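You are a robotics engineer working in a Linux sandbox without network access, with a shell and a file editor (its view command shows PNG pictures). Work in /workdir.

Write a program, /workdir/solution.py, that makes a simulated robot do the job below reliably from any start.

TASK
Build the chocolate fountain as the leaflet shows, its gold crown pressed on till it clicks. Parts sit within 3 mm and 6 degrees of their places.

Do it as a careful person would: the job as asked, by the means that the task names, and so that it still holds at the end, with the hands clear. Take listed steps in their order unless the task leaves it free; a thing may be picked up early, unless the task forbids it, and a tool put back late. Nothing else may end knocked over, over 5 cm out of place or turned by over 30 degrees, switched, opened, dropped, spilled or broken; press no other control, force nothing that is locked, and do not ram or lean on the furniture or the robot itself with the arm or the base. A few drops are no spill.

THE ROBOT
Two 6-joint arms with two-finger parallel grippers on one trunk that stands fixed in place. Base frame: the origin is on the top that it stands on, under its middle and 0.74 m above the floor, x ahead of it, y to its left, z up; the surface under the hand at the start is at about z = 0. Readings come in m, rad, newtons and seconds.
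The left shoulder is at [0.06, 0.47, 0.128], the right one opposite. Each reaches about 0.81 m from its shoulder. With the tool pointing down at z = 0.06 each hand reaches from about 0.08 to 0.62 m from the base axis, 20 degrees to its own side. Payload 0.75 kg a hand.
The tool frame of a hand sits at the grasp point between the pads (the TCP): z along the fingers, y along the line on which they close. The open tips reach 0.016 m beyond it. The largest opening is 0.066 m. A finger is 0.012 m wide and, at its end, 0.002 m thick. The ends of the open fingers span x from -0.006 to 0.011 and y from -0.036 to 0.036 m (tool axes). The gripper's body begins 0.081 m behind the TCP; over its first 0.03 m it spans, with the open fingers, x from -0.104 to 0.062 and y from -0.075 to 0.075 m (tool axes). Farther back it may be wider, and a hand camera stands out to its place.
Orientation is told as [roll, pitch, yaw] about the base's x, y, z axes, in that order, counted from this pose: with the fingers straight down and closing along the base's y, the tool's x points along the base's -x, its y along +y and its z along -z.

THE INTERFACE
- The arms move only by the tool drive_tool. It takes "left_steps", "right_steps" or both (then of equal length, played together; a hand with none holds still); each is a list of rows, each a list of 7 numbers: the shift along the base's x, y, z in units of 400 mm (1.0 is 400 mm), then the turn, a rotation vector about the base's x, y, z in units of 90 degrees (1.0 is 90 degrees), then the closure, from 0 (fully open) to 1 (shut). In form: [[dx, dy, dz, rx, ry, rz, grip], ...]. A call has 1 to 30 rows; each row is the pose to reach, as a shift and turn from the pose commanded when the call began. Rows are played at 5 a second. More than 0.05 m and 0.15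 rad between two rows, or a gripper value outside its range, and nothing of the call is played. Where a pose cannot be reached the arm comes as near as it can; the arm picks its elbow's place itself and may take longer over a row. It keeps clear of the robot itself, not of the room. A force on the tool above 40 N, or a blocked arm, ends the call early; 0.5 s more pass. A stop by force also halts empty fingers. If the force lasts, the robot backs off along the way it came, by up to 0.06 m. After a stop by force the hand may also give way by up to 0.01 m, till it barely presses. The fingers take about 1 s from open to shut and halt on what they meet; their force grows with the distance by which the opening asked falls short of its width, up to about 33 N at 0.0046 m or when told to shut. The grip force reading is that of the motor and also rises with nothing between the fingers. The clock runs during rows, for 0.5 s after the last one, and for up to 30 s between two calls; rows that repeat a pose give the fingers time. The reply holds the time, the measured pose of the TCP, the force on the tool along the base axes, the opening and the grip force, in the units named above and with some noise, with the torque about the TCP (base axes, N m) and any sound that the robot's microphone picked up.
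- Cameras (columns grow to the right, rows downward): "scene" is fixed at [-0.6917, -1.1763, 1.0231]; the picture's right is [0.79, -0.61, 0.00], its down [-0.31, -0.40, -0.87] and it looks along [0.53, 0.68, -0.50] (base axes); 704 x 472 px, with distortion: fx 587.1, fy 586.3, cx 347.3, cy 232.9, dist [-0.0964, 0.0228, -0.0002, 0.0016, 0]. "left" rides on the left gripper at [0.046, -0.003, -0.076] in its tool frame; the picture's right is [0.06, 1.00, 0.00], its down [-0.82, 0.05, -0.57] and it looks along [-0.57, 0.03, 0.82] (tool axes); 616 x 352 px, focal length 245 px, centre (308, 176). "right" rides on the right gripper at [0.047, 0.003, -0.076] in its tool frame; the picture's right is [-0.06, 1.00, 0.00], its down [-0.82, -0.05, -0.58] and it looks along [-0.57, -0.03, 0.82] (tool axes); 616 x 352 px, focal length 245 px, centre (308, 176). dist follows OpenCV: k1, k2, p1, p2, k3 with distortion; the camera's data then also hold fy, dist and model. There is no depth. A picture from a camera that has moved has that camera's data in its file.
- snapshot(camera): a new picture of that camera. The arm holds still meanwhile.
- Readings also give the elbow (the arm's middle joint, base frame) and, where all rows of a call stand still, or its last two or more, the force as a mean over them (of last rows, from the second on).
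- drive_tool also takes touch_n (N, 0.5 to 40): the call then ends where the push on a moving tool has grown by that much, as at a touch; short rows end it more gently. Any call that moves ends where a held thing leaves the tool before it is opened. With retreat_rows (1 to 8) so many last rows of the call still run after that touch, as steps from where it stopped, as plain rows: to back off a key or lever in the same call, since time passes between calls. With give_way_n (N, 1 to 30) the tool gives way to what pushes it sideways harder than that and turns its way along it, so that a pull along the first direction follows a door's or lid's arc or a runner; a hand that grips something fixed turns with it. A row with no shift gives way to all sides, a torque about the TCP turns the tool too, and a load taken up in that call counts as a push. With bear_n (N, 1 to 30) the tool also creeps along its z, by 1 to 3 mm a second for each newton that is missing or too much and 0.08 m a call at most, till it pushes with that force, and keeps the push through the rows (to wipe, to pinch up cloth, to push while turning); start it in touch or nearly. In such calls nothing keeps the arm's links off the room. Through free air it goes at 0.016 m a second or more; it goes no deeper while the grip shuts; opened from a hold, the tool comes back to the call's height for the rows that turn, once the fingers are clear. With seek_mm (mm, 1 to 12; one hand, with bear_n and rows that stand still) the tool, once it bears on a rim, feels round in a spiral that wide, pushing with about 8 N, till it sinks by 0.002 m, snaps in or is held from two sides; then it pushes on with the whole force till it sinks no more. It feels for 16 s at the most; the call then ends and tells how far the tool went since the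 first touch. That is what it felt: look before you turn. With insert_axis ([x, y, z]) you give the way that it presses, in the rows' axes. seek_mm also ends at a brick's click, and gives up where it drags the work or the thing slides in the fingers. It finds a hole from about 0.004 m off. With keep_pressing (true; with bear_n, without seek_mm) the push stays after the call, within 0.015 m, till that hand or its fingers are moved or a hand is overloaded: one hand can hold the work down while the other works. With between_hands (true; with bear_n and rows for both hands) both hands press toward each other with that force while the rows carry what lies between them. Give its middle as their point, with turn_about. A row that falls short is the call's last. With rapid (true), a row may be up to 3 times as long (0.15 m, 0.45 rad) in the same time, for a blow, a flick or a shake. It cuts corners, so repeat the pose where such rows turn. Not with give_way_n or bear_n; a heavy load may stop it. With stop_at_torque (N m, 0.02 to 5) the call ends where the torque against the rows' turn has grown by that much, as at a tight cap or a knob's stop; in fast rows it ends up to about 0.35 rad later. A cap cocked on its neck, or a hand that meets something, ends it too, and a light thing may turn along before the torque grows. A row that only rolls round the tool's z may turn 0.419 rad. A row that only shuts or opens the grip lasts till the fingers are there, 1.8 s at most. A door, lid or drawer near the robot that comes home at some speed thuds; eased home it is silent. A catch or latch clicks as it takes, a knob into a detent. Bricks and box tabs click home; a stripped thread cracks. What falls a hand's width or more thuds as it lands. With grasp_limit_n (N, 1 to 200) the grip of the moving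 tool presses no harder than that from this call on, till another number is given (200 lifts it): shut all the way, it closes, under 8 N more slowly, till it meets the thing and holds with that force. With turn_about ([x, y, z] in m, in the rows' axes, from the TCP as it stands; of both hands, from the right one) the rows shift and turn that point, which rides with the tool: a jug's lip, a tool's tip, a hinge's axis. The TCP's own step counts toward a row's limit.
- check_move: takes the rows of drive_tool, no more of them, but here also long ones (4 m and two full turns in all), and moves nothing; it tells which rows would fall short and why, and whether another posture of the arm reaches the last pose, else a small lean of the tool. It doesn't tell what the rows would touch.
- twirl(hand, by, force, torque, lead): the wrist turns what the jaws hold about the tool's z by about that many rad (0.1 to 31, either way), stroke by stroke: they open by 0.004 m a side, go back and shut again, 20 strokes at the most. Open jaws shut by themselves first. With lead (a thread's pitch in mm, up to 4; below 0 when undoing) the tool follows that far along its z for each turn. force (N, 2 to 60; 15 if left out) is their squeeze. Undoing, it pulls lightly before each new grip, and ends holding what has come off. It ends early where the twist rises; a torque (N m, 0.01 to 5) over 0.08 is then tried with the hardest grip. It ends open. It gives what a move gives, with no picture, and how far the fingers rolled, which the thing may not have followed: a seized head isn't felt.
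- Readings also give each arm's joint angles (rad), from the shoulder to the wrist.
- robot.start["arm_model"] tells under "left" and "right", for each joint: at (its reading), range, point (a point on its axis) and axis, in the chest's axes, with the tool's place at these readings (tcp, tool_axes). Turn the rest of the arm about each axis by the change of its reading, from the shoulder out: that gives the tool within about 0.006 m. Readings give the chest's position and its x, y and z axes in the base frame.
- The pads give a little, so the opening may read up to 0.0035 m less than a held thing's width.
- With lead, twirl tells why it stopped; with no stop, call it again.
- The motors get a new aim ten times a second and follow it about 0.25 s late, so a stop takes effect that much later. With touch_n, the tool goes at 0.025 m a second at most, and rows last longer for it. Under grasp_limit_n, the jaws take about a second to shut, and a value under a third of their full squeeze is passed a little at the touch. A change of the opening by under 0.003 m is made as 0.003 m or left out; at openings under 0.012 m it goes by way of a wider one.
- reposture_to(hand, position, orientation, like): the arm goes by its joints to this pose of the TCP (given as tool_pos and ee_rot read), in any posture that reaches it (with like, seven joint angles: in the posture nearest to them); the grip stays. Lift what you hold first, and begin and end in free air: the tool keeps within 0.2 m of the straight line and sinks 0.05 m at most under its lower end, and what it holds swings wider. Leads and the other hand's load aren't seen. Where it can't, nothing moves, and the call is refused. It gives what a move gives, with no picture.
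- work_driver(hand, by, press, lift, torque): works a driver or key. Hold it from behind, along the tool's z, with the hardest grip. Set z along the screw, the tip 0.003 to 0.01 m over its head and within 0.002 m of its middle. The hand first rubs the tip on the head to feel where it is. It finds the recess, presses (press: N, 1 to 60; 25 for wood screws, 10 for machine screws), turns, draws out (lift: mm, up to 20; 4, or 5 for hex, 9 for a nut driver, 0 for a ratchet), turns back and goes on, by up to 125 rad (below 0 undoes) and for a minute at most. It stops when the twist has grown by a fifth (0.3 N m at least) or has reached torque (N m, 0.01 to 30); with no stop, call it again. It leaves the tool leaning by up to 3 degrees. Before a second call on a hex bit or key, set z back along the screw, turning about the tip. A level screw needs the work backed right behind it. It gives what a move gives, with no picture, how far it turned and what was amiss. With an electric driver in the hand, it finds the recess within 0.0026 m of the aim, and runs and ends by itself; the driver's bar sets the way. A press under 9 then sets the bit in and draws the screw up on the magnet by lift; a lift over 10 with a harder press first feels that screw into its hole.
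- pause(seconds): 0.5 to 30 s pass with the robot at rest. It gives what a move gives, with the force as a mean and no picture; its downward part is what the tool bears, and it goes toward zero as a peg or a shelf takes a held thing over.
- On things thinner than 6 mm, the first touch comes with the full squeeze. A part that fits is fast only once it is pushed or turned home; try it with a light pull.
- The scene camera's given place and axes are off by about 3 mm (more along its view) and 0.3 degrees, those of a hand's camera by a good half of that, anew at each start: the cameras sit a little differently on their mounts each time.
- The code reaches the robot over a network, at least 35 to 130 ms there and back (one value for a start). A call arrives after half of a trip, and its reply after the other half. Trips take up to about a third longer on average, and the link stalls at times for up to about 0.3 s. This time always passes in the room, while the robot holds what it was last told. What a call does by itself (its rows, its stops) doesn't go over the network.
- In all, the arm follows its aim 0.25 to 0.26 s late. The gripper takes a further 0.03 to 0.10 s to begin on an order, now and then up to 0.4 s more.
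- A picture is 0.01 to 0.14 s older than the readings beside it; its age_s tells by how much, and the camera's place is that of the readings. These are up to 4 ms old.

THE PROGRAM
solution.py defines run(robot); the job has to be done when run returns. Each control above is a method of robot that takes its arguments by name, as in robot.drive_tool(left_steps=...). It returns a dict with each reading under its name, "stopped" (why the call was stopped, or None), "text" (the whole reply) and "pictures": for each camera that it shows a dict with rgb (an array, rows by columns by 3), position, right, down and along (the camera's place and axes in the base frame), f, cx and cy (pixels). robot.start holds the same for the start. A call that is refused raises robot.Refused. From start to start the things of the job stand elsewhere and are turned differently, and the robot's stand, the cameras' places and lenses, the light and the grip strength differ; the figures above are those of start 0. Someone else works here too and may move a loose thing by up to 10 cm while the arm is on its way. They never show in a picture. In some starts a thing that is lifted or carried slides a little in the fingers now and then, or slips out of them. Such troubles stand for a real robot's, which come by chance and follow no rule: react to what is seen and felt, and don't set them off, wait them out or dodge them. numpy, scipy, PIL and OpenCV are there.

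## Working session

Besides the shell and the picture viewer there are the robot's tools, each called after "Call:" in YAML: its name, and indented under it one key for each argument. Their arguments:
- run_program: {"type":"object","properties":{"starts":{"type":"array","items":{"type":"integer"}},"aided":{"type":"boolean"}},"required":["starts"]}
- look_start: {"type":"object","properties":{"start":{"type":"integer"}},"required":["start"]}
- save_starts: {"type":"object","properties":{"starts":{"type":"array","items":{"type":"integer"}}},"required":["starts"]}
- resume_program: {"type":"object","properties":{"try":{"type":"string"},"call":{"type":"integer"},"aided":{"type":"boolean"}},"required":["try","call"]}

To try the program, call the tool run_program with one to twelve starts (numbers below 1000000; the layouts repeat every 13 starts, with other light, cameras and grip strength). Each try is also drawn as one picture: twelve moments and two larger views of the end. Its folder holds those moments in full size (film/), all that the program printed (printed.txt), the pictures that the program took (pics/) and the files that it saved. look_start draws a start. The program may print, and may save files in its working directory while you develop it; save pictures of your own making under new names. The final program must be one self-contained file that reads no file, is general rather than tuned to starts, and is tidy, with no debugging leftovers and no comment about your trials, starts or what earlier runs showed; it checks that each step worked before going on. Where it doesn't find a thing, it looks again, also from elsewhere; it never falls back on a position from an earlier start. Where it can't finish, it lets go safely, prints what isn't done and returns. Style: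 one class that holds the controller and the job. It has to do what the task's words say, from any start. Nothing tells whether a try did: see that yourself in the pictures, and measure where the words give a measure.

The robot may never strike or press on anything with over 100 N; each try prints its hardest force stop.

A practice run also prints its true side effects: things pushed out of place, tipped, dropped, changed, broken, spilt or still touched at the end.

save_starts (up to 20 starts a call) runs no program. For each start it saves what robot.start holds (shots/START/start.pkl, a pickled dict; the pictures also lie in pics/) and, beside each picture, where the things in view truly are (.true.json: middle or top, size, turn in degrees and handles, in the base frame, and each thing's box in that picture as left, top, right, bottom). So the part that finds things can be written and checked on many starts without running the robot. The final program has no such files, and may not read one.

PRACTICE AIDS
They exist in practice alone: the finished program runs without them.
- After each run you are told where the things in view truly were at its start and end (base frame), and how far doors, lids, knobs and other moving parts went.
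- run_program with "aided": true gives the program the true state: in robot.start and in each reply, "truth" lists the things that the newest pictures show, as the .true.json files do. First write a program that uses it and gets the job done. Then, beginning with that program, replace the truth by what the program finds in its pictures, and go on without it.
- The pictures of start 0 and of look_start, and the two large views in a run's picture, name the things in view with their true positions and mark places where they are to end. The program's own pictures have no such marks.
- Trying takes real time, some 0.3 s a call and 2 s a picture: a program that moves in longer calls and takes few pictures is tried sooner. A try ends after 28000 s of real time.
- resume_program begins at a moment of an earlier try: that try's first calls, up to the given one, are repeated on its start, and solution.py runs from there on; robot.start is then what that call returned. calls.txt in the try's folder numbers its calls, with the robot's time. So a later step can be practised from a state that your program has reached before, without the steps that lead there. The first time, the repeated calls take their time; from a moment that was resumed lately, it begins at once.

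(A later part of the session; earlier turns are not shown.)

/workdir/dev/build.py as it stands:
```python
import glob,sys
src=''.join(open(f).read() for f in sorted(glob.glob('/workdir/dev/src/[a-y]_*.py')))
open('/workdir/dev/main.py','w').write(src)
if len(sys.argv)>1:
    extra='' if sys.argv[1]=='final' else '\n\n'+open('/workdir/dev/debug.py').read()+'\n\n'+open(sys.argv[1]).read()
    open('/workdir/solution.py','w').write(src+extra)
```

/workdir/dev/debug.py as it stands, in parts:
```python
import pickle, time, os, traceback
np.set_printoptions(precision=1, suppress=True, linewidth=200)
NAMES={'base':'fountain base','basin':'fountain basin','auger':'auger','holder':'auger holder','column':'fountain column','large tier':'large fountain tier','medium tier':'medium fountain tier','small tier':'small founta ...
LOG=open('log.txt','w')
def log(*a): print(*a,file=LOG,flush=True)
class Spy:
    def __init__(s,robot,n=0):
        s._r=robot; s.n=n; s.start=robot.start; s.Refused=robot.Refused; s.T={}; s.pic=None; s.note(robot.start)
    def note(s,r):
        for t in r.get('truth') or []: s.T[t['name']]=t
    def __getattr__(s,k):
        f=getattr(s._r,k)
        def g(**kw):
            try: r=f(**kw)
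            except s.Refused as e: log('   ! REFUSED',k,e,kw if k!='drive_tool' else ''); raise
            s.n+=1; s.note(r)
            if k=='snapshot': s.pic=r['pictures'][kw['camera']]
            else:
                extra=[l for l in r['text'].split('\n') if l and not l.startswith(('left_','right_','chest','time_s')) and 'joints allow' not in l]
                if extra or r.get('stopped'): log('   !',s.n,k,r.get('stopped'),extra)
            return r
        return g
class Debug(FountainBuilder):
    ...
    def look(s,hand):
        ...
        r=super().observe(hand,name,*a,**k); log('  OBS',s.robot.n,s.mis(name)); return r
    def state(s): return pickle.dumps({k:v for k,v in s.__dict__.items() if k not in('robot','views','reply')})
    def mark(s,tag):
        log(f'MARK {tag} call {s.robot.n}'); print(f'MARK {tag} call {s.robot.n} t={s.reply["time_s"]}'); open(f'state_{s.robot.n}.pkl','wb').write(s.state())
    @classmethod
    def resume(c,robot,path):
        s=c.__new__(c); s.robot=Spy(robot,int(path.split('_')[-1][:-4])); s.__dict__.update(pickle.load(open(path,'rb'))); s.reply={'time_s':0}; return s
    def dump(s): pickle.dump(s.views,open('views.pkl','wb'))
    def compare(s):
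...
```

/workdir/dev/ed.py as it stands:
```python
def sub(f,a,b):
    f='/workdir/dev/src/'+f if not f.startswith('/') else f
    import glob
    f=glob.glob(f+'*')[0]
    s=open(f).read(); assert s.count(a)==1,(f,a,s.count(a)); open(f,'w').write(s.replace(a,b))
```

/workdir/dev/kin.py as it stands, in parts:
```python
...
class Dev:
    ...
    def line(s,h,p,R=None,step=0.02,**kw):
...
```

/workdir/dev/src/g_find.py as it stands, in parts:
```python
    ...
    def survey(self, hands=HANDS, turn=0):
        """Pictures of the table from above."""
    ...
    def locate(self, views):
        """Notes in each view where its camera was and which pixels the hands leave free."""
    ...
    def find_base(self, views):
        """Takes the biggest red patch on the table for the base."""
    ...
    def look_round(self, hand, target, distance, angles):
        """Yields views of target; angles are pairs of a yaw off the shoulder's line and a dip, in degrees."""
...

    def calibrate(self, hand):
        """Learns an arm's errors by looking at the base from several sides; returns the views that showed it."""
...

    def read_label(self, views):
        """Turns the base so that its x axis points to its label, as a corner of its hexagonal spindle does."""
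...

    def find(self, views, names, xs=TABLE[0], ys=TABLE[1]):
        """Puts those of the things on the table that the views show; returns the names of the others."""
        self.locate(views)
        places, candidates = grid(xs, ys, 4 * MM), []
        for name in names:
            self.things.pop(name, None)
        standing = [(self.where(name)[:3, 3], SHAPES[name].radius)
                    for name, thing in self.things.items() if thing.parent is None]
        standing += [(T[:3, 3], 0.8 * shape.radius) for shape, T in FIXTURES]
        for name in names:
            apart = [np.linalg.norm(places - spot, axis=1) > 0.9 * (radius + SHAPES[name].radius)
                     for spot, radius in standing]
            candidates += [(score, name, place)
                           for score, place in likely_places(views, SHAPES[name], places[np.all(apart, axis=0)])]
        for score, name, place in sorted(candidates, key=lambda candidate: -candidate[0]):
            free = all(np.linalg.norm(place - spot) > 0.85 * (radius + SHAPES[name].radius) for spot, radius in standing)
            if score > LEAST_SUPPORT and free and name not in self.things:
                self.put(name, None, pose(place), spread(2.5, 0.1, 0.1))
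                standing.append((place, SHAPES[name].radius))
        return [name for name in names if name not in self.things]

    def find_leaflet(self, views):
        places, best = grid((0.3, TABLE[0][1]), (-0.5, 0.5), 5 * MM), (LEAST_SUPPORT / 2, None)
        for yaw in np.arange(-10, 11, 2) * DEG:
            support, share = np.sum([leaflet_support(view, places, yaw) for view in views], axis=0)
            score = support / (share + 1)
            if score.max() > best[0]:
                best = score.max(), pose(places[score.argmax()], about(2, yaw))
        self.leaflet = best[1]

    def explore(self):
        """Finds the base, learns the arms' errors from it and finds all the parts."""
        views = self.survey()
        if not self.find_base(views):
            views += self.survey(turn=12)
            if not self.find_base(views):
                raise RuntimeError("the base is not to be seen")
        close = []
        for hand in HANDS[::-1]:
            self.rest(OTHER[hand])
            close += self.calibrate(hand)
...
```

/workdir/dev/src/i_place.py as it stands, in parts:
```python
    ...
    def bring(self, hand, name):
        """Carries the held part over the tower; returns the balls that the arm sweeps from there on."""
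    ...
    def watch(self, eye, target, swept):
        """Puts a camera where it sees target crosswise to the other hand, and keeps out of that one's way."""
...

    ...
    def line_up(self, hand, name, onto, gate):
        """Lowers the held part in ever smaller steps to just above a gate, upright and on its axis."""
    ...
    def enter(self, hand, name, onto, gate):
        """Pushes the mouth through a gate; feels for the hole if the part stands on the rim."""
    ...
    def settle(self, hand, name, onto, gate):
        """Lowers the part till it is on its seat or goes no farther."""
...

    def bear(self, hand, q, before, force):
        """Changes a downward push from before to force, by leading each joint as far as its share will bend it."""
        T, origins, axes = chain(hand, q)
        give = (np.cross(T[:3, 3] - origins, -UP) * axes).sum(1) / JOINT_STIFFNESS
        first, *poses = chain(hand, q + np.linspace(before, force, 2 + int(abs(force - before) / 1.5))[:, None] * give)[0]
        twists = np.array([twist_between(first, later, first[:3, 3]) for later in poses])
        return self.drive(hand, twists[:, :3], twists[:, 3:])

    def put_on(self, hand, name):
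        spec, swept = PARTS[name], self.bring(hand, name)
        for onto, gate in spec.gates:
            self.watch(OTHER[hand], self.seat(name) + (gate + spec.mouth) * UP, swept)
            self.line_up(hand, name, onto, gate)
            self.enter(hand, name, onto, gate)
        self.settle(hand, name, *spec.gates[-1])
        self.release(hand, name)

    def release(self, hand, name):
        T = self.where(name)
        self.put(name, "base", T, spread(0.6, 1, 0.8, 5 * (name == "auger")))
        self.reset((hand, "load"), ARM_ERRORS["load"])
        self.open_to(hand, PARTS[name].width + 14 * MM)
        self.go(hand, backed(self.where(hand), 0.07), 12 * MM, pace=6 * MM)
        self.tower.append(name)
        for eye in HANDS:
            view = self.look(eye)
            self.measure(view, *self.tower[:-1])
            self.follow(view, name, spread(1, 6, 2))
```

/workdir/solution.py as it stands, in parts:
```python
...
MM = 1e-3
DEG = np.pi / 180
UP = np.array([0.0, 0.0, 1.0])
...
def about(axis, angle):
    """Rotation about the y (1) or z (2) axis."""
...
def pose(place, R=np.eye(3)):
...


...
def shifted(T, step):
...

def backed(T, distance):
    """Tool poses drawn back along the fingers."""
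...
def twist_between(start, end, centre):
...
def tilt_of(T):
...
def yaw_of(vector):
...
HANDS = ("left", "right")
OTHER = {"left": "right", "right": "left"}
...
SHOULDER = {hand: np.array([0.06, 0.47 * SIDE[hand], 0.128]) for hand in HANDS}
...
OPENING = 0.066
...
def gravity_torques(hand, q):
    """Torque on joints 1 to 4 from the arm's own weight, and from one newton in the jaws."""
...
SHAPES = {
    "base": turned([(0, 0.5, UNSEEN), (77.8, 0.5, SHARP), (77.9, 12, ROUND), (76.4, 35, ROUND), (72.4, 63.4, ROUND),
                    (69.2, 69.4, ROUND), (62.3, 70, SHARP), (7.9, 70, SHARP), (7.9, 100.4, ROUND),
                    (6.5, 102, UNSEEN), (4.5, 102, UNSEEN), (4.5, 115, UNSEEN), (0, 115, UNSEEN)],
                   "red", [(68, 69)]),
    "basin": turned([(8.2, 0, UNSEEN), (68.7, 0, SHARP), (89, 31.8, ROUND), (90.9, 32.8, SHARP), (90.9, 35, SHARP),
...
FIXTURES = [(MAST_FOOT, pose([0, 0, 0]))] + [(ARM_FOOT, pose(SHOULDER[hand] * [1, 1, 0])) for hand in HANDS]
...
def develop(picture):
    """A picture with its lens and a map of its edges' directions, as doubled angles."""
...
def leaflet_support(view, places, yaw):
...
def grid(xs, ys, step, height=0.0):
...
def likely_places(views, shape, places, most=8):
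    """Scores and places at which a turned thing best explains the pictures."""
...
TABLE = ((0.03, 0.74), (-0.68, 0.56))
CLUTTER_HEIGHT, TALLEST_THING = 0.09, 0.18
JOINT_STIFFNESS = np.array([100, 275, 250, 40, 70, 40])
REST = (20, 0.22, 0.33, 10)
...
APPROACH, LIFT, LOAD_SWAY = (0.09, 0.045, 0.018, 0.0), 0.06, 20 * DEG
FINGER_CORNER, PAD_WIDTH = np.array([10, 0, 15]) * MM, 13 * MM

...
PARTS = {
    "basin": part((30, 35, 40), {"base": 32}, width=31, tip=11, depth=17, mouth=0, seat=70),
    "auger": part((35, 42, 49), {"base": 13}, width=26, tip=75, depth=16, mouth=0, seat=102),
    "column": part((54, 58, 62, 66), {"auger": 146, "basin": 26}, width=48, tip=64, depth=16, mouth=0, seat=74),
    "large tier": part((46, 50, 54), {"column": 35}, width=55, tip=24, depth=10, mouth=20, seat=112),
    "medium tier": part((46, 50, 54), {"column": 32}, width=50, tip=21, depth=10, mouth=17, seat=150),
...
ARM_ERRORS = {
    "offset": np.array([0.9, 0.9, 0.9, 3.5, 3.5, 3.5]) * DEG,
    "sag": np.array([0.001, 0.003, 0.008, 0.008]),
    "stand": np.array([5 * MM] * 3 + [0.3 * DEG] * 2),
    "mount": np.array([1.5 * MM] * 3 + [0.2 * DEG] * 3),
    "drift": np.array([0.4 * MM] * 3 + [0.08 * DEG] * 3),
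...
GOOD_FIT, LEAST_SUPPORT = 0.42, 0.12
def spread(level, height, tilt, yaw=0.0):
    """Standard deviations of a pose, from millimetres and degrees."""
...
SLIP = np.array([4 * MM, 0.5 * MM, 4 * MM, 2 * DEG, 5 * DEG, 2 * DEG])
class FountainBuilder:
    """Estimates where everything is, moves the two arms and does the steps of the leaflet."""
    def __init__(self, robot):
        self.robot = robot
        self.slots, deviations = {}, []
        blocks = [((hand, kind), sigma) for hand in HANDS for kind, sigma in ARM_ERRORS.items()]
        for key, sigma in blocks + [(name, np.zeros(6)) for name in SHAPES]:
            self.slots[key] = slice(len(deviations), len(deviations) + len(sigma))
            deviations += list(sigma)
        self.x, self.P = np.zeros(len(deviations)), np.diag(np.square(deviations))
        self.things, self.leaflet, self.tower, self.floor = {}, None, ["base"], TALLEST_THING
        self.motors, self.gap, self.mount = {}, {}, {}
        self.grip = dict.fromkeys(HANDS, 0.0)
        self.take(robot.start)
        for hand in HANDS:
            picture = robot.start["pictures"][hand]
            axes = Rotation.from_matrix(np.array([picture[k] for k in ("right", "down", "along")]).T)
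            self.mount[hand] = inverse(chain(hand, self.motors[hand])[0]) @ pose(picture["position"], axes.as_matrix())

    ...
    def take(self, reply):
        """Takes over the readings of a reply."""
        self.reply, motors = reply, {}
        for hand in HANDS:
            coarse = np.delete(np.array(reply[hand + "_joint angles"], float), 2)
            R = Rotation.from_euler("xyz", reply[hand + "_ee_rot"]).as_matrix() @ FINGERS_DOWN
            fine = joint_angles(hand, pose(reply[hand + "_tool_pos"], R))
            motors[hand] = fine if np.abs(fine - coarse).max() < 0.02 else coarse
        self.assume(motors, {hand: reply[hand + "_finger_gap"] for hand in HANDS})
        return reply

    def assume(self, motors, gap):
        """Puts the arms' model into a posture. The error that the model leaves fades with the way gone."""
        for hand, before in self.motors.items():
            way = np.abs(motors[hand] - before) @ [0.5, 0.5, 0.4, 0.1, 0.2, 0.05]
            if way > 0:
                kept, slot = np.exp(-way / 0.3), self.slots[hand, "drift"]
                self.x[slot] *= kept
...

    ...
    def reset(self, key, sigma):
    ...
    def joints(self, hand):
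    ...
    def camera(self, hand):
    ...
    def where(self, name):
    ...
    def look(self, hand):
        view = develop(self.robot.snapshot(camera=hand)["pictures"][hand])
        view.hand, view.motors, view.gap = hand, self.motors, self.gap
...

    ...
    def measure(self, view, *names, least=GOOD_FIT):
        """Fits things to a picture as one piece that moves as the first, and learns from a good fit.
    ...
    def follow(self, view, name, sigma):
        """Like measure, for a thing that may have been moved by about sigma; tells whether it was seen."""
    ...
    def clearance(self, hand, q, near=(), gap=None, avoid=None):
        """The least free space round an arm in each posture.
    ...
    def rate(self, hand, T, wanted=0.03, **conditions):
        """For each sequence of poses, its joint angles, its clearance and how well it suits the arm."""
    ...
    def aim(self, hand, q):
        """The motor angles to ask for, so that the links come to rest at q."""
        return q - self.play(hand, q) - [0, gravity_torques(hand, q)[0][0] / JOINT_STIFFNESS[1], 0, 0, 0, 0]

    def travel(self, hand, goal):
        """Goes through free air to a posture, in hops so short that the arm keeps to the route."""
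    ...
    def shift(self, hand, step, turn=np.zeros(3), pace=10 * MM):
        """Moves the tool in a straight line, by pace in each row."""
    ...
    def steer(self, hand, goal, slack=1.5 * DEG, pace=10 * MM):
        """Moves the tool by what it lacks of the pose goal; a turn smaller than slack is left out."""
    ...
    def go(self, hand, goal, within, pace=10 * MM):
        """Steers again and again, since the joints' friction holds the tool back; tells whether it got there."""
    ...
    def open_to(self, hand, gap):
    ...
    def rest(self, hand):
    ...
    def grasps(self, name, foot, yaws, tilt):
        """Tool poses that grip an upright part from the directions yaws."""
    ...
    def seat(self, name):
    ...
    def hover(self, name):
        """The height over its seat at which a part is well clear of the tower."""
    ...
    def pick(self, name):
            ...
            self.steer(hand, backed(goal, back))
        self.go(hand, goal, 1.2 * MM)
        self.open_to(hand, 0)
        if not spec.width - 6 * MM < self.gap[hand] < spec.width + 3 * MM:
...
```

View /workdir/tmp/s.png

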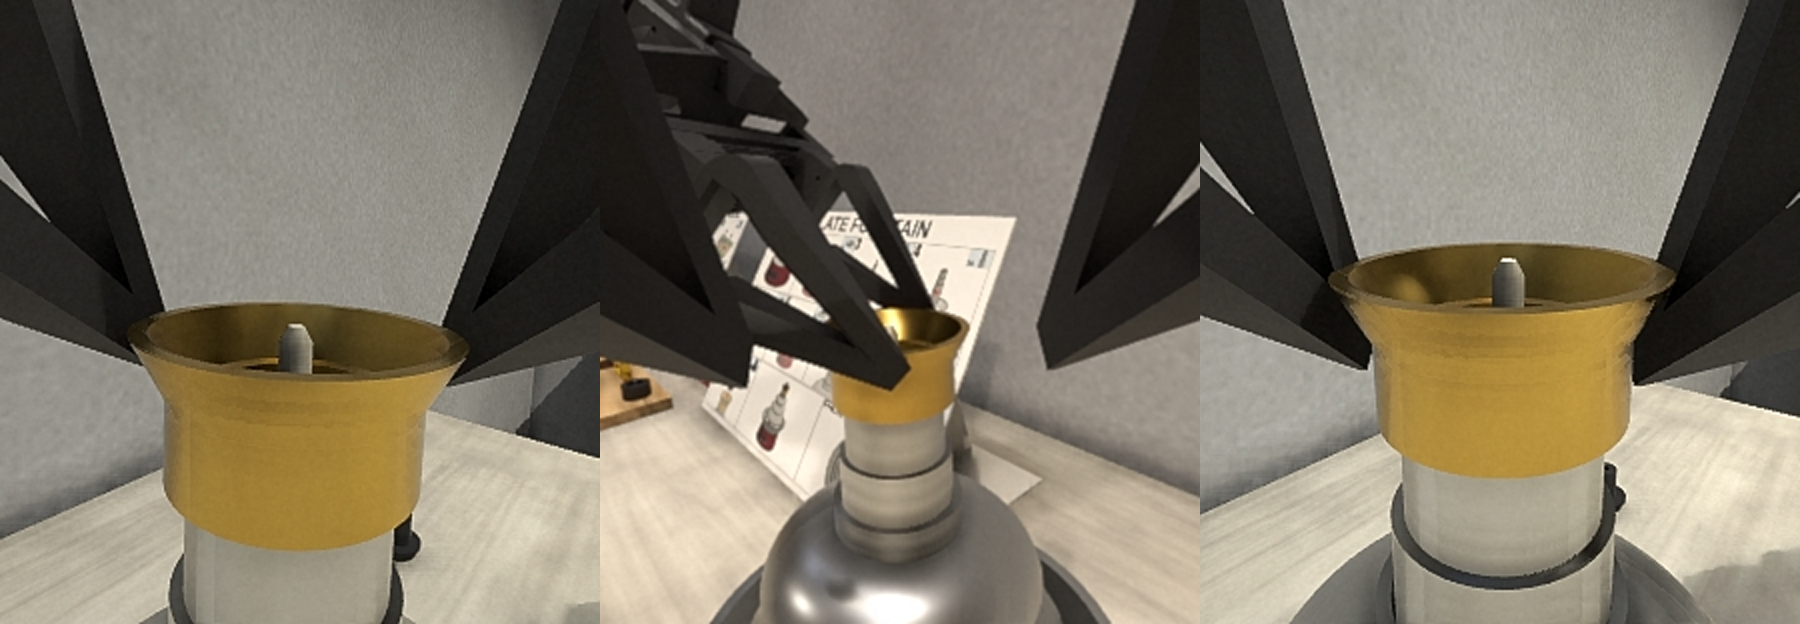

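```bash
cd /workdir && python3 - <<'E'
import sys; sys.path.insert(0,'dev')
from ed import sub
sub('d_','JOINT_STIFFNESS = np.array([100, 275, 250, 40, 70, 40])','SHOULDER_GIVE = 0.0036')
sub('f_','gravity_torques(hand, q)[0][0] / JOINT_STIFFNESS[1]','SHOULDER_GIVE * gravity_torques(hand, q)[0][0]')
sub('d_','FINGER_CORNER, PAD_WIDTH','PRESS_GAP, PRESS_STEP, PRESS_LIMIT = 34 * MM, 6 * MM, 33\nATTEMPTS = 6\nFINGER_CORNER, PAD_WIDTH')
sub('e_','''        self.motors, self.gap, self.mount = {}, {}, {}
''','''        self.motors, self.gap, self.mount = {}, {}, {}
        self.clicked, self.tried, self.troubles = False, [], (RuntimeError, robot.Refused)
''')
sub('e_','''        self.reply, motors = reply, {}
''','''        self.reply, motors = self.listen(reply), {}
''')
sub('e_','''    def assume(self, motors, gap):''','''    def listen(self, reply):
        heard = [line for line in reply.get("text", "").splitlines() if line.startswith("heard")]
        self.clicked |= any("snap" in line or "click" in line for line in heard)
        return reply

    def assume(self, motors, gap):''')
sub('e_','develop(self.robot.snapshot(camera=hand)["pictures"][hand])','develop(self.listen(self.robot.snapshot(camera=hand))["pictures"][hand])')

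s=open('dev/src/g_find.py').read()
a=s.index('    def find(self, views')
s=s[:a]+'''    def find(self, views, names, xs=TABLE[0], ys=TABLE[1]):
        """Puts those of the things on the table that the views show; returns the names of the others."""
        self.locate(views)
        places, candidates, missing = grid(xs, ys, 4 * MM), [], list(names)
        standing = [(self.where(name)[:3, 3], SHAPES[name].radius)
                    for name, thing in self.things.items() if thing.parent is None and name not in names]
        standing += [(T[:3, 3], 0.8 * shape.radius) for shape, T in FIXTURES]
        for name in names:
            apart = [np.linalg.norm(places - spot, axis=1) > 0.9 * (radius + SHAPES[name].radius)
                     for spot, radius in standing]
            candidates += [(score, name, place)
                           for score, place in likely_places(views, SHAPES[name], places[np.all(apart, axis=0)])]
        for score, name, place in sorted(candidates, key=lambda candidate: -candidate[0]):
            free = all(np.linalg.norm(place - spot) > 0.85 * (radius + SHAPES[name].radius) for spot, radius in standing)
            if score > LEAST_SUPPORT and free and name in missing:
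                self.put(name, None, pose(place), spread(2.5, 0.1, 0.1))
                standing.append((place, SHAPES[name].radius))
                missing.remove(name)
        return missing

    def confirm(self, views, name):
        """Fits a thing to the views that were taken near it; returns how many of them show it."""
        near = [view for view in views if np.linalg.norm(self.where(name)[:3, 3] - view.camera[:3, 3]) < 0.48]
        least = 0.55 * SHAPES[name].clarity
        return sum((self.measure(view, name, least=least) or 0) >= least for view in near)

    def find_leaflet(self, views):
        places, best = grid((0.3, TABLE[0][1]), (-0.5, 0.5), 5 * MM), (LEAST_SUPPORT / 2, None)
        for yaw in np.arange(-10, 11, 2) * DEG:
            support, share = np.sum([leaflet_support(view, places, yaw) for view in views], axis=0)
            score = support / (share + 1)
            if score.max() > best[0]:
                best = score.max(), pose(places[score.argmax()], about(2, yaw))
        self.leaflet = best[1]

    def explore(self):
        """Finds the base, learns the arms' errors from it and finds all the parts."""
        views = self.survey()
        if not self.find_base(views):
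            views += self.survey(turn=12)
            if not self.find_base(views):
                raise RuntimeError("the base is not to be seen")
        close = []
        for hand in HANDS[::-1]:
            self.rest(OTHER[hand])
            close += self.calibrate(hand)
            self.rest(hand)
        self.read_label(close)
        loose = [name for name in SHAPES if name not in ("base", "auger")]
        if self.find(views, loose):
            views += self.survey(turn=-12)
            missing = self.find(views, loose)
            if missing:
                raise RuntimeError(f"the {missing[0]} is not to be seen")
        self.find_leaflet(views)
        for name in loose:
            self.confirm(views, name)
        self.put("auger", "holder", shifted(self.where("holder"), SHAPES["holder"].height * UP), spread(0.5, 0.5, 1))
        self.floor = 0

    def search(self, name):
        """Looks for a thing that has left its place: first round that place, then all over the table."""
        last = self.where(name)[:3, 3] * [1, 1, 0]
        hand = min(HANDS, key=lambda hand: np.linalg.norm(last - SHOULDER[hand]))
        self.floor = TALLEST_THING
        self.rest(OTHER[hand])
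        views = list(self.look_round(hand, last, 0.3, ((0, 60), (45, 55), (-45, 55))))
        if not views or self.find(views, [name], *(last[:2, None] + [-0.15, 0.15])) or not self.confirm(views, name):
            views += self.survey()
            if self.find(views, [name]) or not self.confirm(views, name):
                raise RuntimeError(f"the {name} is not to be found")
        self.floor = 0

'''
open('dev/src/g_find.py','w').write(s)

s=open('dev/src/i_place.py').read()
a=s.index('    def bear(')
s=s[:a]+'''    def put_on(self, hand, name):
        spec, swept = PARTS[name], self.bring(hand, name)
        self.clicked &= name != "crown"
        for onto, gate in spec.gates:
            self.watch(OTHER[hand], self.seat(name) + (gate + spec.mouth) * UP, swept)
            self.line_up(hand, name, onto, gate)
            self.enter(hand, name, onto, gate)
        self.settle(hand, name, *spec.gates[-1])
        self.release(hand, name, "base")
        self.inspect(name, [self.look(eye) for eye in HANDS])

    def release(self, hand, name, onto):
        self.put(name, onto, self.where(name), spread(0.6, 1, 0.8, 5 * (name == "auger")))
        self.reset((hand, "load"), ARM_ERRORS["load"])
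        self.open_to(hand, PARTS[name].width + 14 * MM)
        self.go(hand, backed(self.where(hand), 0.07), 12 * MM, pace=6 * MM)

    def inspect(self, name, views):
        """Counts a part to the tower if the views show it on its seat."""
        seen = False
        for view in views:
            self.measure(view, *self.tower)
            seen |= self.follow(view, name, spread(1, 6, 2))
        T = self.where(name)
        if not seen or np.linalg.norm(T[:3, 3] - self.seat(name)) > 2.5 * MM or tilt_of(T) > 5 * DEG:
            raise RuntimeError(f"the {name} is not on its seat")
        self.tower.append(name)

    def press(self, name):
        """Sets both fingertips into the crown's bowl and bears down, ever harder, till it clicks."""
        hand = min(HANDS, key=lambda hand: np.linalg.norm(self.seat(name) - SHOULDER[hand]))
        self.rest(OTHER[hand])
        self.open_to(hand, PRESS_GAP)
        yaw, tilts = yaw_of(self.seat(name) - SHOULDER[hand])[None], PARTS[name].tilts
        inside = np.concatenate([self.grasps(name, self.seat(name), yaw, tilt) for tilt in tilts])
        q, space, merit = self.rate(hand, np.stack([shifted(inside, 0.05 * UP), inside], 1), near=self.tower)
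        if space.max() < 0:
            raise RuntimeError(f"no hand can press the {name}")
        self.travel(hand, q[merit.argmax(), 0])
        for height in (0.03, 0.018, 0.008, 0.002):
            if not self.follow(self.look(hand), name, spread(2, 0, 0)):
                raise RuntimeError(f"the {name} is not to be seen on the column")
            goal = self.grasps(name, self.where(name)[:3, 3], yaw, tilts[merit.argmax()])[0]
            self.steer(hand, shifted(goal, height * UP), pace=5 * MM)
        start, led = self.where(hand), np.zeros(6)
        while not self.clicked and self.reply[hand + "_ft_force"][2] < PRESS_LIMIT and led[2] > -0.12:
            now = self.where(hand)
            twist = twist_between(now, start, now[:3, 3])
            twist[2] = -PRESS_STEP
            self.shift(hand, twist[:3], twist[3:], pace=4 * MM)
            led += twist
        self.shift(hand, -led[:3], -led[3:], pace=6 * MM)
        self.open_to(hand, PRESS_GAP - 8 * MM)
        self.go(hand, shifted(start, 0.05 * UP), 12 * MM, pace=6 * MM)
        if not self.clicked:
            raise RuntimeError(f"the {name} has not clicked")

'''
open('dev/src/i_place.py','w').write(s)

open('dev/src/j_job.py','w').write('''    # ------------------------------------------------------------ the job

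    def withdraw(self, hand):
        """Opens an empty hand and draws it back from whatever it is close to."""
        self.reset((hand, "load"), ARM_ERRORS["load"])
        self.open_to(hand, OPENING)
        if self.clearance(hand, self.joints(hand)[None])[0] < 0.025:
            self.go(hand, backed(self.where(hand), 0.07), 12 * MM, pace=6 * MM)

    def lift_clear(self, hand, name):
        """Draws the held part straight up, off the tower if it is on it."""
        foot = self.where(name)[:3, 3]
        on_tower = np.linalg.norm((foot - self.seat(name))[:2]) < 0.03
        rise = (PARTS[name].seat + self.hover(name) if on_tower else LIFT) - foot[2]
        if rise > 0:
            self.go(hand, shifted(self.where(hand), rise * UP), 8 * MM, pace=4 * MM)

    def recover(self, name):
        """Gets the hands clear after a mishap and finds out where the part is now."""
        hand = self.things[name].parent
        if hand in HANDS and self.gap[hand] > PARTS[name].width - 6 * MM:
            if self.follow(self.look(hand), name, 3 * SLIP):
                return self.lift_clear(hand, name)
        if hand in HANDS:
            self.put(name, None, pose(self.where(name)[:3, 3] * [1, 1, 0]), np.zeros(6))
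        for hand in HANDS:
            self.withdraw(hand)
        if name not in self.tower:
            self.search("holder" if self.things[name].parent == "holder" else name)

    def add(self, name):
        """Does one step of the leaflet, and tries again where something goes wrong."""
        self.tried = []
        for attempt in range(ATTEMPTS):
            try:
                if attempt:
                    self.recover(name)
                if name not in self.tower:
                    hand = self.things[name].parent
                    self.put_on(hand if hand in HANDS else self.pick(name), name)
                if name == "crown" and not self.clicked:
                    self.press(name)
                return
            except self.troubles as trouble:
                print(f"Trouble with the {name}: {trouble}")
        raise RuntimeError(f"the {name} could not be put on")

    def build(self):
        """Does the whole job, clears the hands away and tells what is left undone."""
        steps = list(PARTS)
        try:
            self.explore()
            while steps:
                self.add(steps[0])
                del steps[0]
        except self.troubles as trouble:
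            print(f"Giving up: {trouble}")
        for hand in HANDS:
            try:
                self.rest(hand)
            except self.troubles as trouble:
                print(f"The {hand} hand stays where it is: {trouble}")
        print(f"Not done: {', '.join(steps)}" if steps else "The fountain is built and its crown has clicked.")


def run(robot):
    FountainBuilder(robot).build()
''')
sub('h_','''        self.go(hand, goal, 1.2 * MM)
''','''        if not self.go(hand, goal, 1.2 * MM) and np.linalg.norm((self.where(hand) - goal)[:3, 3]) > 3 * MM:
            raise RuntimeError(f"the fingers do not get round the {name}")
''')
sub('/workdir/dev/debug.py','''        for t in r.get('truth') or []: s.T[t['name']]=t
''','''        for t in r.get('truth') or []:
            o=s.T.get(t['name'])
            if o and t['name'] in NAMES.values() and NAMES.get(s.busy)!=t['name'] and (np.linalg.norm(np.subtract(o['centre'],t['centre']))>0.004 or abs(o['tilt']-t['tilt'])>3): log('   MOVED',s.n,t['name'],o['centre'],t['centre'],t['tilt'])
            s.T[t['name']]=t
''')
sub('/workdir/dev/debug.py','''class Spy:
''','''class Spy:
    busy=None
''')
sub('/workdir/dev/debug.py','''    def state(s): return pickle.dumps({k:v for k,v in s.__dict__.items() if k not in('robot','views','reply')})''','''    def state(s): return pickle.dumps({k:v for k,v in s.__dict__.items() if k not in('robot','views','reply','troubles')})
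    def put(s,name,parent,*a):
        if parent in HANDS: s.robot.busy=name
        return super().put(name,parent,*a)
    def recover(s,name):
        log('RECOVER',s.robot.n,name,sys.exc_info()[1]); s.robot.busy=None; return super().recover(name)
    def add(s,name):
        super().add(name); s.robot.busy=None; s.mark('added '+name)
    def explore(s):
        super().explore(); s.mark('explored')
    def pick(s,name):
        h=super().pick(name); s.mark('picked '+name); return h''')
sub('/workdir/dev/debug.py',"s.reply={'time_s':0}; return s","s.reply=robot.start; s.troubles=(RuntimeError,robot.Refused); s.__dict__.setdefault('clicked',False); return s")
sub('/workdir/dev/debug.py',"import pickle, time, os, traceback","import pickle, time, os, sys, traceback")
sub('/workdir/dev/debug.py',"def log(*a): print(*a,file=LOG,flush=True)","""import builtins
def log(*a): builtins.print(*a,file=LOG,flush=True)
def print(*a): builtins.print(*a); log('PRINT',*a)""")
sub('/workdir/dev/debug.py',"""log(f'MARK {tag} call {s.robot.n}'); print(f'MARK {tag} call {s.robot.n} t={s.reply["time_s"]}'); ""","""log(f'MARK {tag} call {s.robot.n} t={s.reply["time_s"]}'); """)
E
cat > tmp/r8.py <<'E'
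def run(robot):
    b=Debug.resume(robot,'/workdir/runs/024_start0/state_517.pkl')
    try:
        b.add('crown'); b.add('guide')
    except Exception: traceback.print_exc()
    b.compare(); b.dump()
E
python3 dev/build.py tmp/r8.py; python3 -m pyflakes solution.py 2>&1 | head
```

```text
python3.13: No module named pyflakes
```

Call:
resume_program:
  try: "024_start0"
  call: 517
  aided: true

```text
start 0: the program ran to its end; ended at 632 s after 135 calls; force stops 0; side effects: none; picture: runs/027_start0/film.png
truly, at the start (base frame, m): fountain basin middle [0.345, 0.249, 0.018], turned -85.0 degrees; auger middle [0.189, 0.402, 0.093], turned -88.0 degrees; fountain column middle [0.132, 0.208, 0.078], turned 180.0 degrees; large fountain tier middle [0.279, -0.175, 0.017], turned -81.0 degrees; medium fountain tier middle [0.271, -0.334, 0.016], turned 89.0 degrees; small fountain tier middle [0.485, -0.17, 0.014], turned -71.0 degrees; auger guide middle [0.483, -0.284, 0.017], turned -136.0 degrees; fountain crown middle [0.2, 0.016, 0.013], turned 160.0 degrees; fountain base middle [0.375, 0.0, 0.058], turned -90.0 degrees; fountain leaflet middle [0.56, 0.327, 0.133], turned -91.0 degrees; auger holder middle [0.189, 0.402, 0.017], turned -88.0 degrees
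truly, at the end (base frame, m): fountain basin middle [0.374, 0.001, 0.088], turned -136.0 degrees; fountain column middle [0.375, 0.002, 0.152], turned 102.0 degrees; large fountain tier middle [0.374, 0.002, 0.129], turned -167.0 degrees; medium fountain tier middle [0.375, 0.002, 0.166], turned 166.0 degrees; small fountain tier middle [0.506, -0.184, 0.014], turned -75.0 degrees; auger guide middle [0.375, 0.002, 0.243], turned 166.0 degrees; fountain crown middle [0.375, 0.002, 0.232], turned 157.0 degrees; fountain base middle [0.374, 0.001, 0.058], turned -89.0 degrees; fountain leaflet middle [0.56, 0.327, 0.133], turned -91.0 degrees
   base [371.4  -0.8   0. ] err [-2.6 -1.8 -0.5] tilt 0.0/0 yaw 178/-89.0
   large tier [371.5  -1.2 111.6] err [-2.5 -3.2 -0.4] tilt 0.1/0 yaw -70/-167.0
   crown [371.8  -0.9 220.2] err [-3.3 -2.9  1.2] tilt 0.1/0 yaw -1/157.0
   medium tier [371.9  -1.9 149.6] err [-3.1 -3.9 -0.9] tilt 0.1/0 yaw 101/166.0
   basin [371.4  -1.5  69.5] err [-2.6 -2.5 -1. ] tilt 0.1/0 yaw -54/-136.0
   holder [184.9 400.9   0. ] err [-1.1 -0.1 -0.5] tilt 0.0/0 yaw -0/-90.0
   small tier [372.3  -1.4 184.6] err [-133.7  182.6  184.6] tilt 0.1/0 yaw -10/-75.0
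   guide [372.2  -0.2 227.1] err [-2.9 -2.3  1.1] tilt 0.5/0 yaw -55/166.0
   column [371.7  -1.2  73.6] err [-3.1 -3.3 -0.9] tilt 0.1/0 yaw -79/102.0
   auger [371.4  -1.  101.5] err [-3.5 -2.1 -1. ] tilt 0.1/1 yaw -33/-28.0
   leaflet [560. 325.] -2.0 [0.56, 0.327, 0.133] -91.0
```

```bash
cd /workdir && d=$(ls -d runs/* | tail -1); cut -c1-215 $d/log.txt | awk '/MARK added crown/{exit} {print}' | tail -52
```

```text
    fit 540 left crown+0 n499 sc 0.76 sur 0.0 [ 0.   0.1 -0.2] [ 0.8 -0.4  0.1]
    fit 541 right base+6 n333 sc 0.41 sur 3.2 [ 0.4  0.2 -0.1] [-0.4 -0.  -0.3]
    fit 541 right column+0 none
    fit 541 right crown+0 n130 sc 0.71 sur 0.4 [-0.1 -0.   0.7] [-0.3 -0.1  0.1]
  OBS 541 | h 5.6 aside 0.21 -0.31 turn [-0.7 -0.1]
  drive 542 left cmd [-0.  -0.  -6.6] [0. 0. 0.] got [-0.3 -0.5 -4.3] [-0.3 -0.2 -0.1] gap 55.6 F [  5.8 -10.4   5. ]  | h 1.3 aside 0.38 0.30 turn [-0.4  0.1]
    fit 543 left crown+0 n499 sc 0.77 sur 4.4 [-0.   0.1 -0.2] [ 0.6  0.5 -0. ]
    fit 543 left crown+0 n499 sc 0.78 sur 0.1 [ 0.   0.1 -0.2] [ 0.7 -1.1  0.1]
    fit 544 right base+6 n321 sc 0.42 sur 3.6 [ 0.4  0.3 -0.1] [-0.4 -0.  -0.3]
    fit 544 right column+0 none
    fit 544 right crown+0 n134 sc 0.70 sur 1.1 [ 0.  -0.1  1.6] [-0.2 -0.1  0.1]
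  OBS 544 | h 1.3 aside 0.33 0.14 turn [-0.5  0.1]
  drive 545 left cmd [-0.  -0.  -2.3] [0. 0. 0.] got [ 0.2 -0.3 -0.1] [-0.2 -0.2  0.1] gap 55.6 F [  7.7 -10.5   5.3]  | h 1.2 aside 0.03 0.57 turn [-0.3  0.2]
    fit 546 left crown+0 n498 sc 0.76 sur 3.0 [ 0.   0.1 -0.1] [ 0.5 -0.2  0. ]
    fit 546 left crown+0 n498 sc 0.76 sur 0.0 [ 0.   0.1 -0.1] [ 0.5 -0.5  0.1]
    fit 547 right base+6 n321 sc 0.40 sur 2.7 [ 0.2  0.2 -0.4] [-0.4 -0.  -0.3]
    fit 547 right column+0 none
    fit 547 right crown+0 n133 sc 0.71 sur 0.3 [-0.  -0.1  0.9] [-0.2 -0.   0.1]
  OBS 547 | h 1.2 aside 0.00 0.50 turn [-0.3  0.2]
  drive 548 left cmd [0. 0. 0.]  got [ 0.5  1.1 -0.3] [0.2 0.1 0.5] gap 66.1 F [ 6.  -6.4  1. ]  
  drive 549 left cmd [-31.4  42.4  46. ] [0. 0. 0.] got [-30.   39.9  44.4] [ 0.   0.3 -0.2] gap 66.1 F [  7.9 -10.2   2.8]  
    fit 550 left base+6 n163 sc 0.30 sur 1.6 [ 0.6 -0.6  0.2] [0.  0.  0.1]
    fit 550 left crown+0 n371 sc 0.77 sur 2.1 [ 0.6 -0.7 -1.5] [-0.1 -0.  -0.5]
    fit 550 left crown+0 n371 sc 0.78 sur 0.8 [ 0.7 -0.7 -1.5] [-0.1 -0.  -0.5]
    fit 551 right base+6 n336 sc 0.42 sur 2.3 [0.3 0.2 0.1] [-0.4 -0.  -0.2]
    fit 551 right crown+0 n281 sc 0.65 sur 1.3 [0.1 0.6 0.8] [-0.1 -0.  -0.1]
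    fit 551 right crown+0 n281 sc 0.65 sur 0.3 [0.1 0.6 0.9] [-0.1 -0.  -0.1]
  drive 554 right cmd [0. 0. 0.]  got [-0.7  0.3 -0.2] [ 0.1  0.4 -0. ] gap 34.3 F [-2.4 -2.7 -1.1]  
    fit 557 right crown+0 n261 sc 0.79 sur 2.2 [ 0.9 -0.   0.1] [ 0.1 -0.2  0.1]
    fit 557 right crown+0 n261 sc 0.79 sur 0.2 [ 1.  -0.   0.1] [ 0.1 -0.   0.1]
  drive 558 right cmd [  4.8   6.  -22.9] [ 0. -0.  0.] got [  6.5   8.  -16.8] [ 0.7 -0.6  0.4] gap 34.3 F [1.6 1.7 5.8]  
    fit 559 right crown+0 n396 sc 0.77 sur 2.6 [0.6 0.  0.2] [ 0.  -0.1 -0. ]
    fit 559 right crown+0 n396 sc 0.77 sur 0.1 [ 0.6 -0.   0.2] [ 0. -0. -0.]
  drive 560 right cmd [ -2.   -1.6 -18.1] [-0.  0. -0.] got [ -0.4  -1.3 -21.9] [-0.4  0.3  0. ] gap 34.3 F [3.5 3.5 5.9]  
    fit 561 right crown+0 n526 sc 0.66 sur 0.2 [0.1 0.  0. ] [0. 0. 0.]
    fit 561 right crown+0 n526 sc 0.66 sur 0.0 [0.1 0.  0. ] [0. 0. 0.]
  drive 562 right cmd [-1.6 -0.2 -6.2] [-0.  0. -0.] got [-0.7 -0.8 -8.4] [-0.2  0.1 -0.2] gap 34.3 F [3.1 4.4 5.4]  
    fit 563 right crown+0 n431 sc 0.66 sur 1.1 [-0.2  0.2  0.1] [-0.1 -0.   0. ]
    fit 563 right crown+0 n431 sc 0.66 sur 0.5 [-0.2  0.2  0.1] [-0.1  0.   0. ]
  drive 564 right cmd [-0.8  0.6 -3.7] [0. 0. 0.] got [-0.4  0.9 -1.4] [ 0.2 -0.2  0.1] gap 34.3 F [4.5 5.1 6.4]  
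  drive 565 right cmd [ 0.  0. -6.] [0. 0. 0.] got [0.7 1.1 0.2] [ 0.9 -0.5  0. ] gap 34.3 F [ 6.4  6.4 11.8]  
  drive 566 right cmd [-0.7 -1.1 -6. ] [-0.9  0.5 -0. ] got [-0.6 -0.9 -0.3] [-0.1  0.  -0. ] gap 34.3 F [ 3.8  4.8 10.8]  
  drive 567 right cmd [-0.1 -0.2 -6. ] [-0.8  0.5  0. ] got [-0.7 -0.7  0. ] [-0.1  0.1  0. ] gap 33.9 F [ 1.   0.1 10.5]  
  drive 568 right cmd [ 0.7  0.5 -6. ] [-0.7  0.4  0. ] got [-0.2 -0.1  0. ] [-0.   0.1 -0. ] gap 33.9 F [-0.3 -0.5 12.7]  
  drive 569 right cmd [ 0.9  0.6 -6. ] [-0.7  0.4  0.1] got [-0.2  0.  -0.1] [0.  0.1 0.1] gap 33.9 F [-0.9 -1.1 15. ]  
  drive 570 right cmd [ 1.1  0.6 -6. ] [-0.7  0.3 -0. ] got [-0.  -0.1 -0.2] [-0.4  0.2 -0. ] gap 33.9 F [-4.5 -8.  12.2]  
  drive 571 right cmd [ 1.1  0.7 -6. ] [-0.3  0.1 -0. ] got [ 0.5  0.6 -0.2] [ 0.1 -0.1  0.1] gap 33.9 F [-5.  -5.7 20.5]  
   ! 572 drive_tool None ['heard: snap']
  drive 572 right cmd [ 0.6  0.1 -6. ] [-0.5  0.2 -0.1] got [ 0.8  0.8 -0.5] [ 0.1 -0.1  0.1] gap 33.9 F [-5.7 -5.5 23.9]  
  drive 573 right cmd [-3.5 -1.1 48. ] [ 4.5 -2.5 -0. ] got [-0.6 -0.9 -0.1] [-0.3  0.2 -0.3] gap 33.9 F [-1.5 -2.6  0.1]  
  drive 574 right cmd [0. 0. 0.]  got [ 0.  -0.1 -0.3] [ 0. -0. -0.] gap 25.9 F [3.4 3.7 4.5]  
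  drive 575 right cmd [ 0.4  0.2 51.5] [-0.  0.  0.] got [-0.   0.6 48.3] [-0.3  0.1  0. ] gap 25.9 F [ -6.1 -10.   -7.5]  
```

```bash
cd /workdir && df -h . | tail -1; du -sh runs; ls runs/027_start0/pics | head -5; ls runs/027_start0/pics | wc -l; ls runs/027_start0/v | wc -l; python3 - <<'E'
import sys; sys.path.insert(0,'dev')
from ed import sub
sub('i_','''        if not self.clicked:
            raise RuntimeError(f"the {name} has not clicked")
''','''        self.follow(self.look(hand), name, spread(1, 2, 0))
        if not self.clicked:
            raise RuntimeError(f"the {name} has not clicked")
''')
E
cat > tmp/rf.py <<'E'
def run(robot):
    b=Debug(Spy(robot)); t=time.process_time()
    try: b.build()
    except Exception: traceback.print_exc(); log(traceback.format_exc())
    sys.stdout=LOG; b.compare(); print('cpu',time.process_time()-t); b.dump()
E
python3 dev/build.py tmp/rf.py
```

```text
/dev/vda        252G  2.3G   79G   3% /
909M	runs
563_left.json
563_left.png
569_left.json
569_left.png
571_left.json
104
51
```

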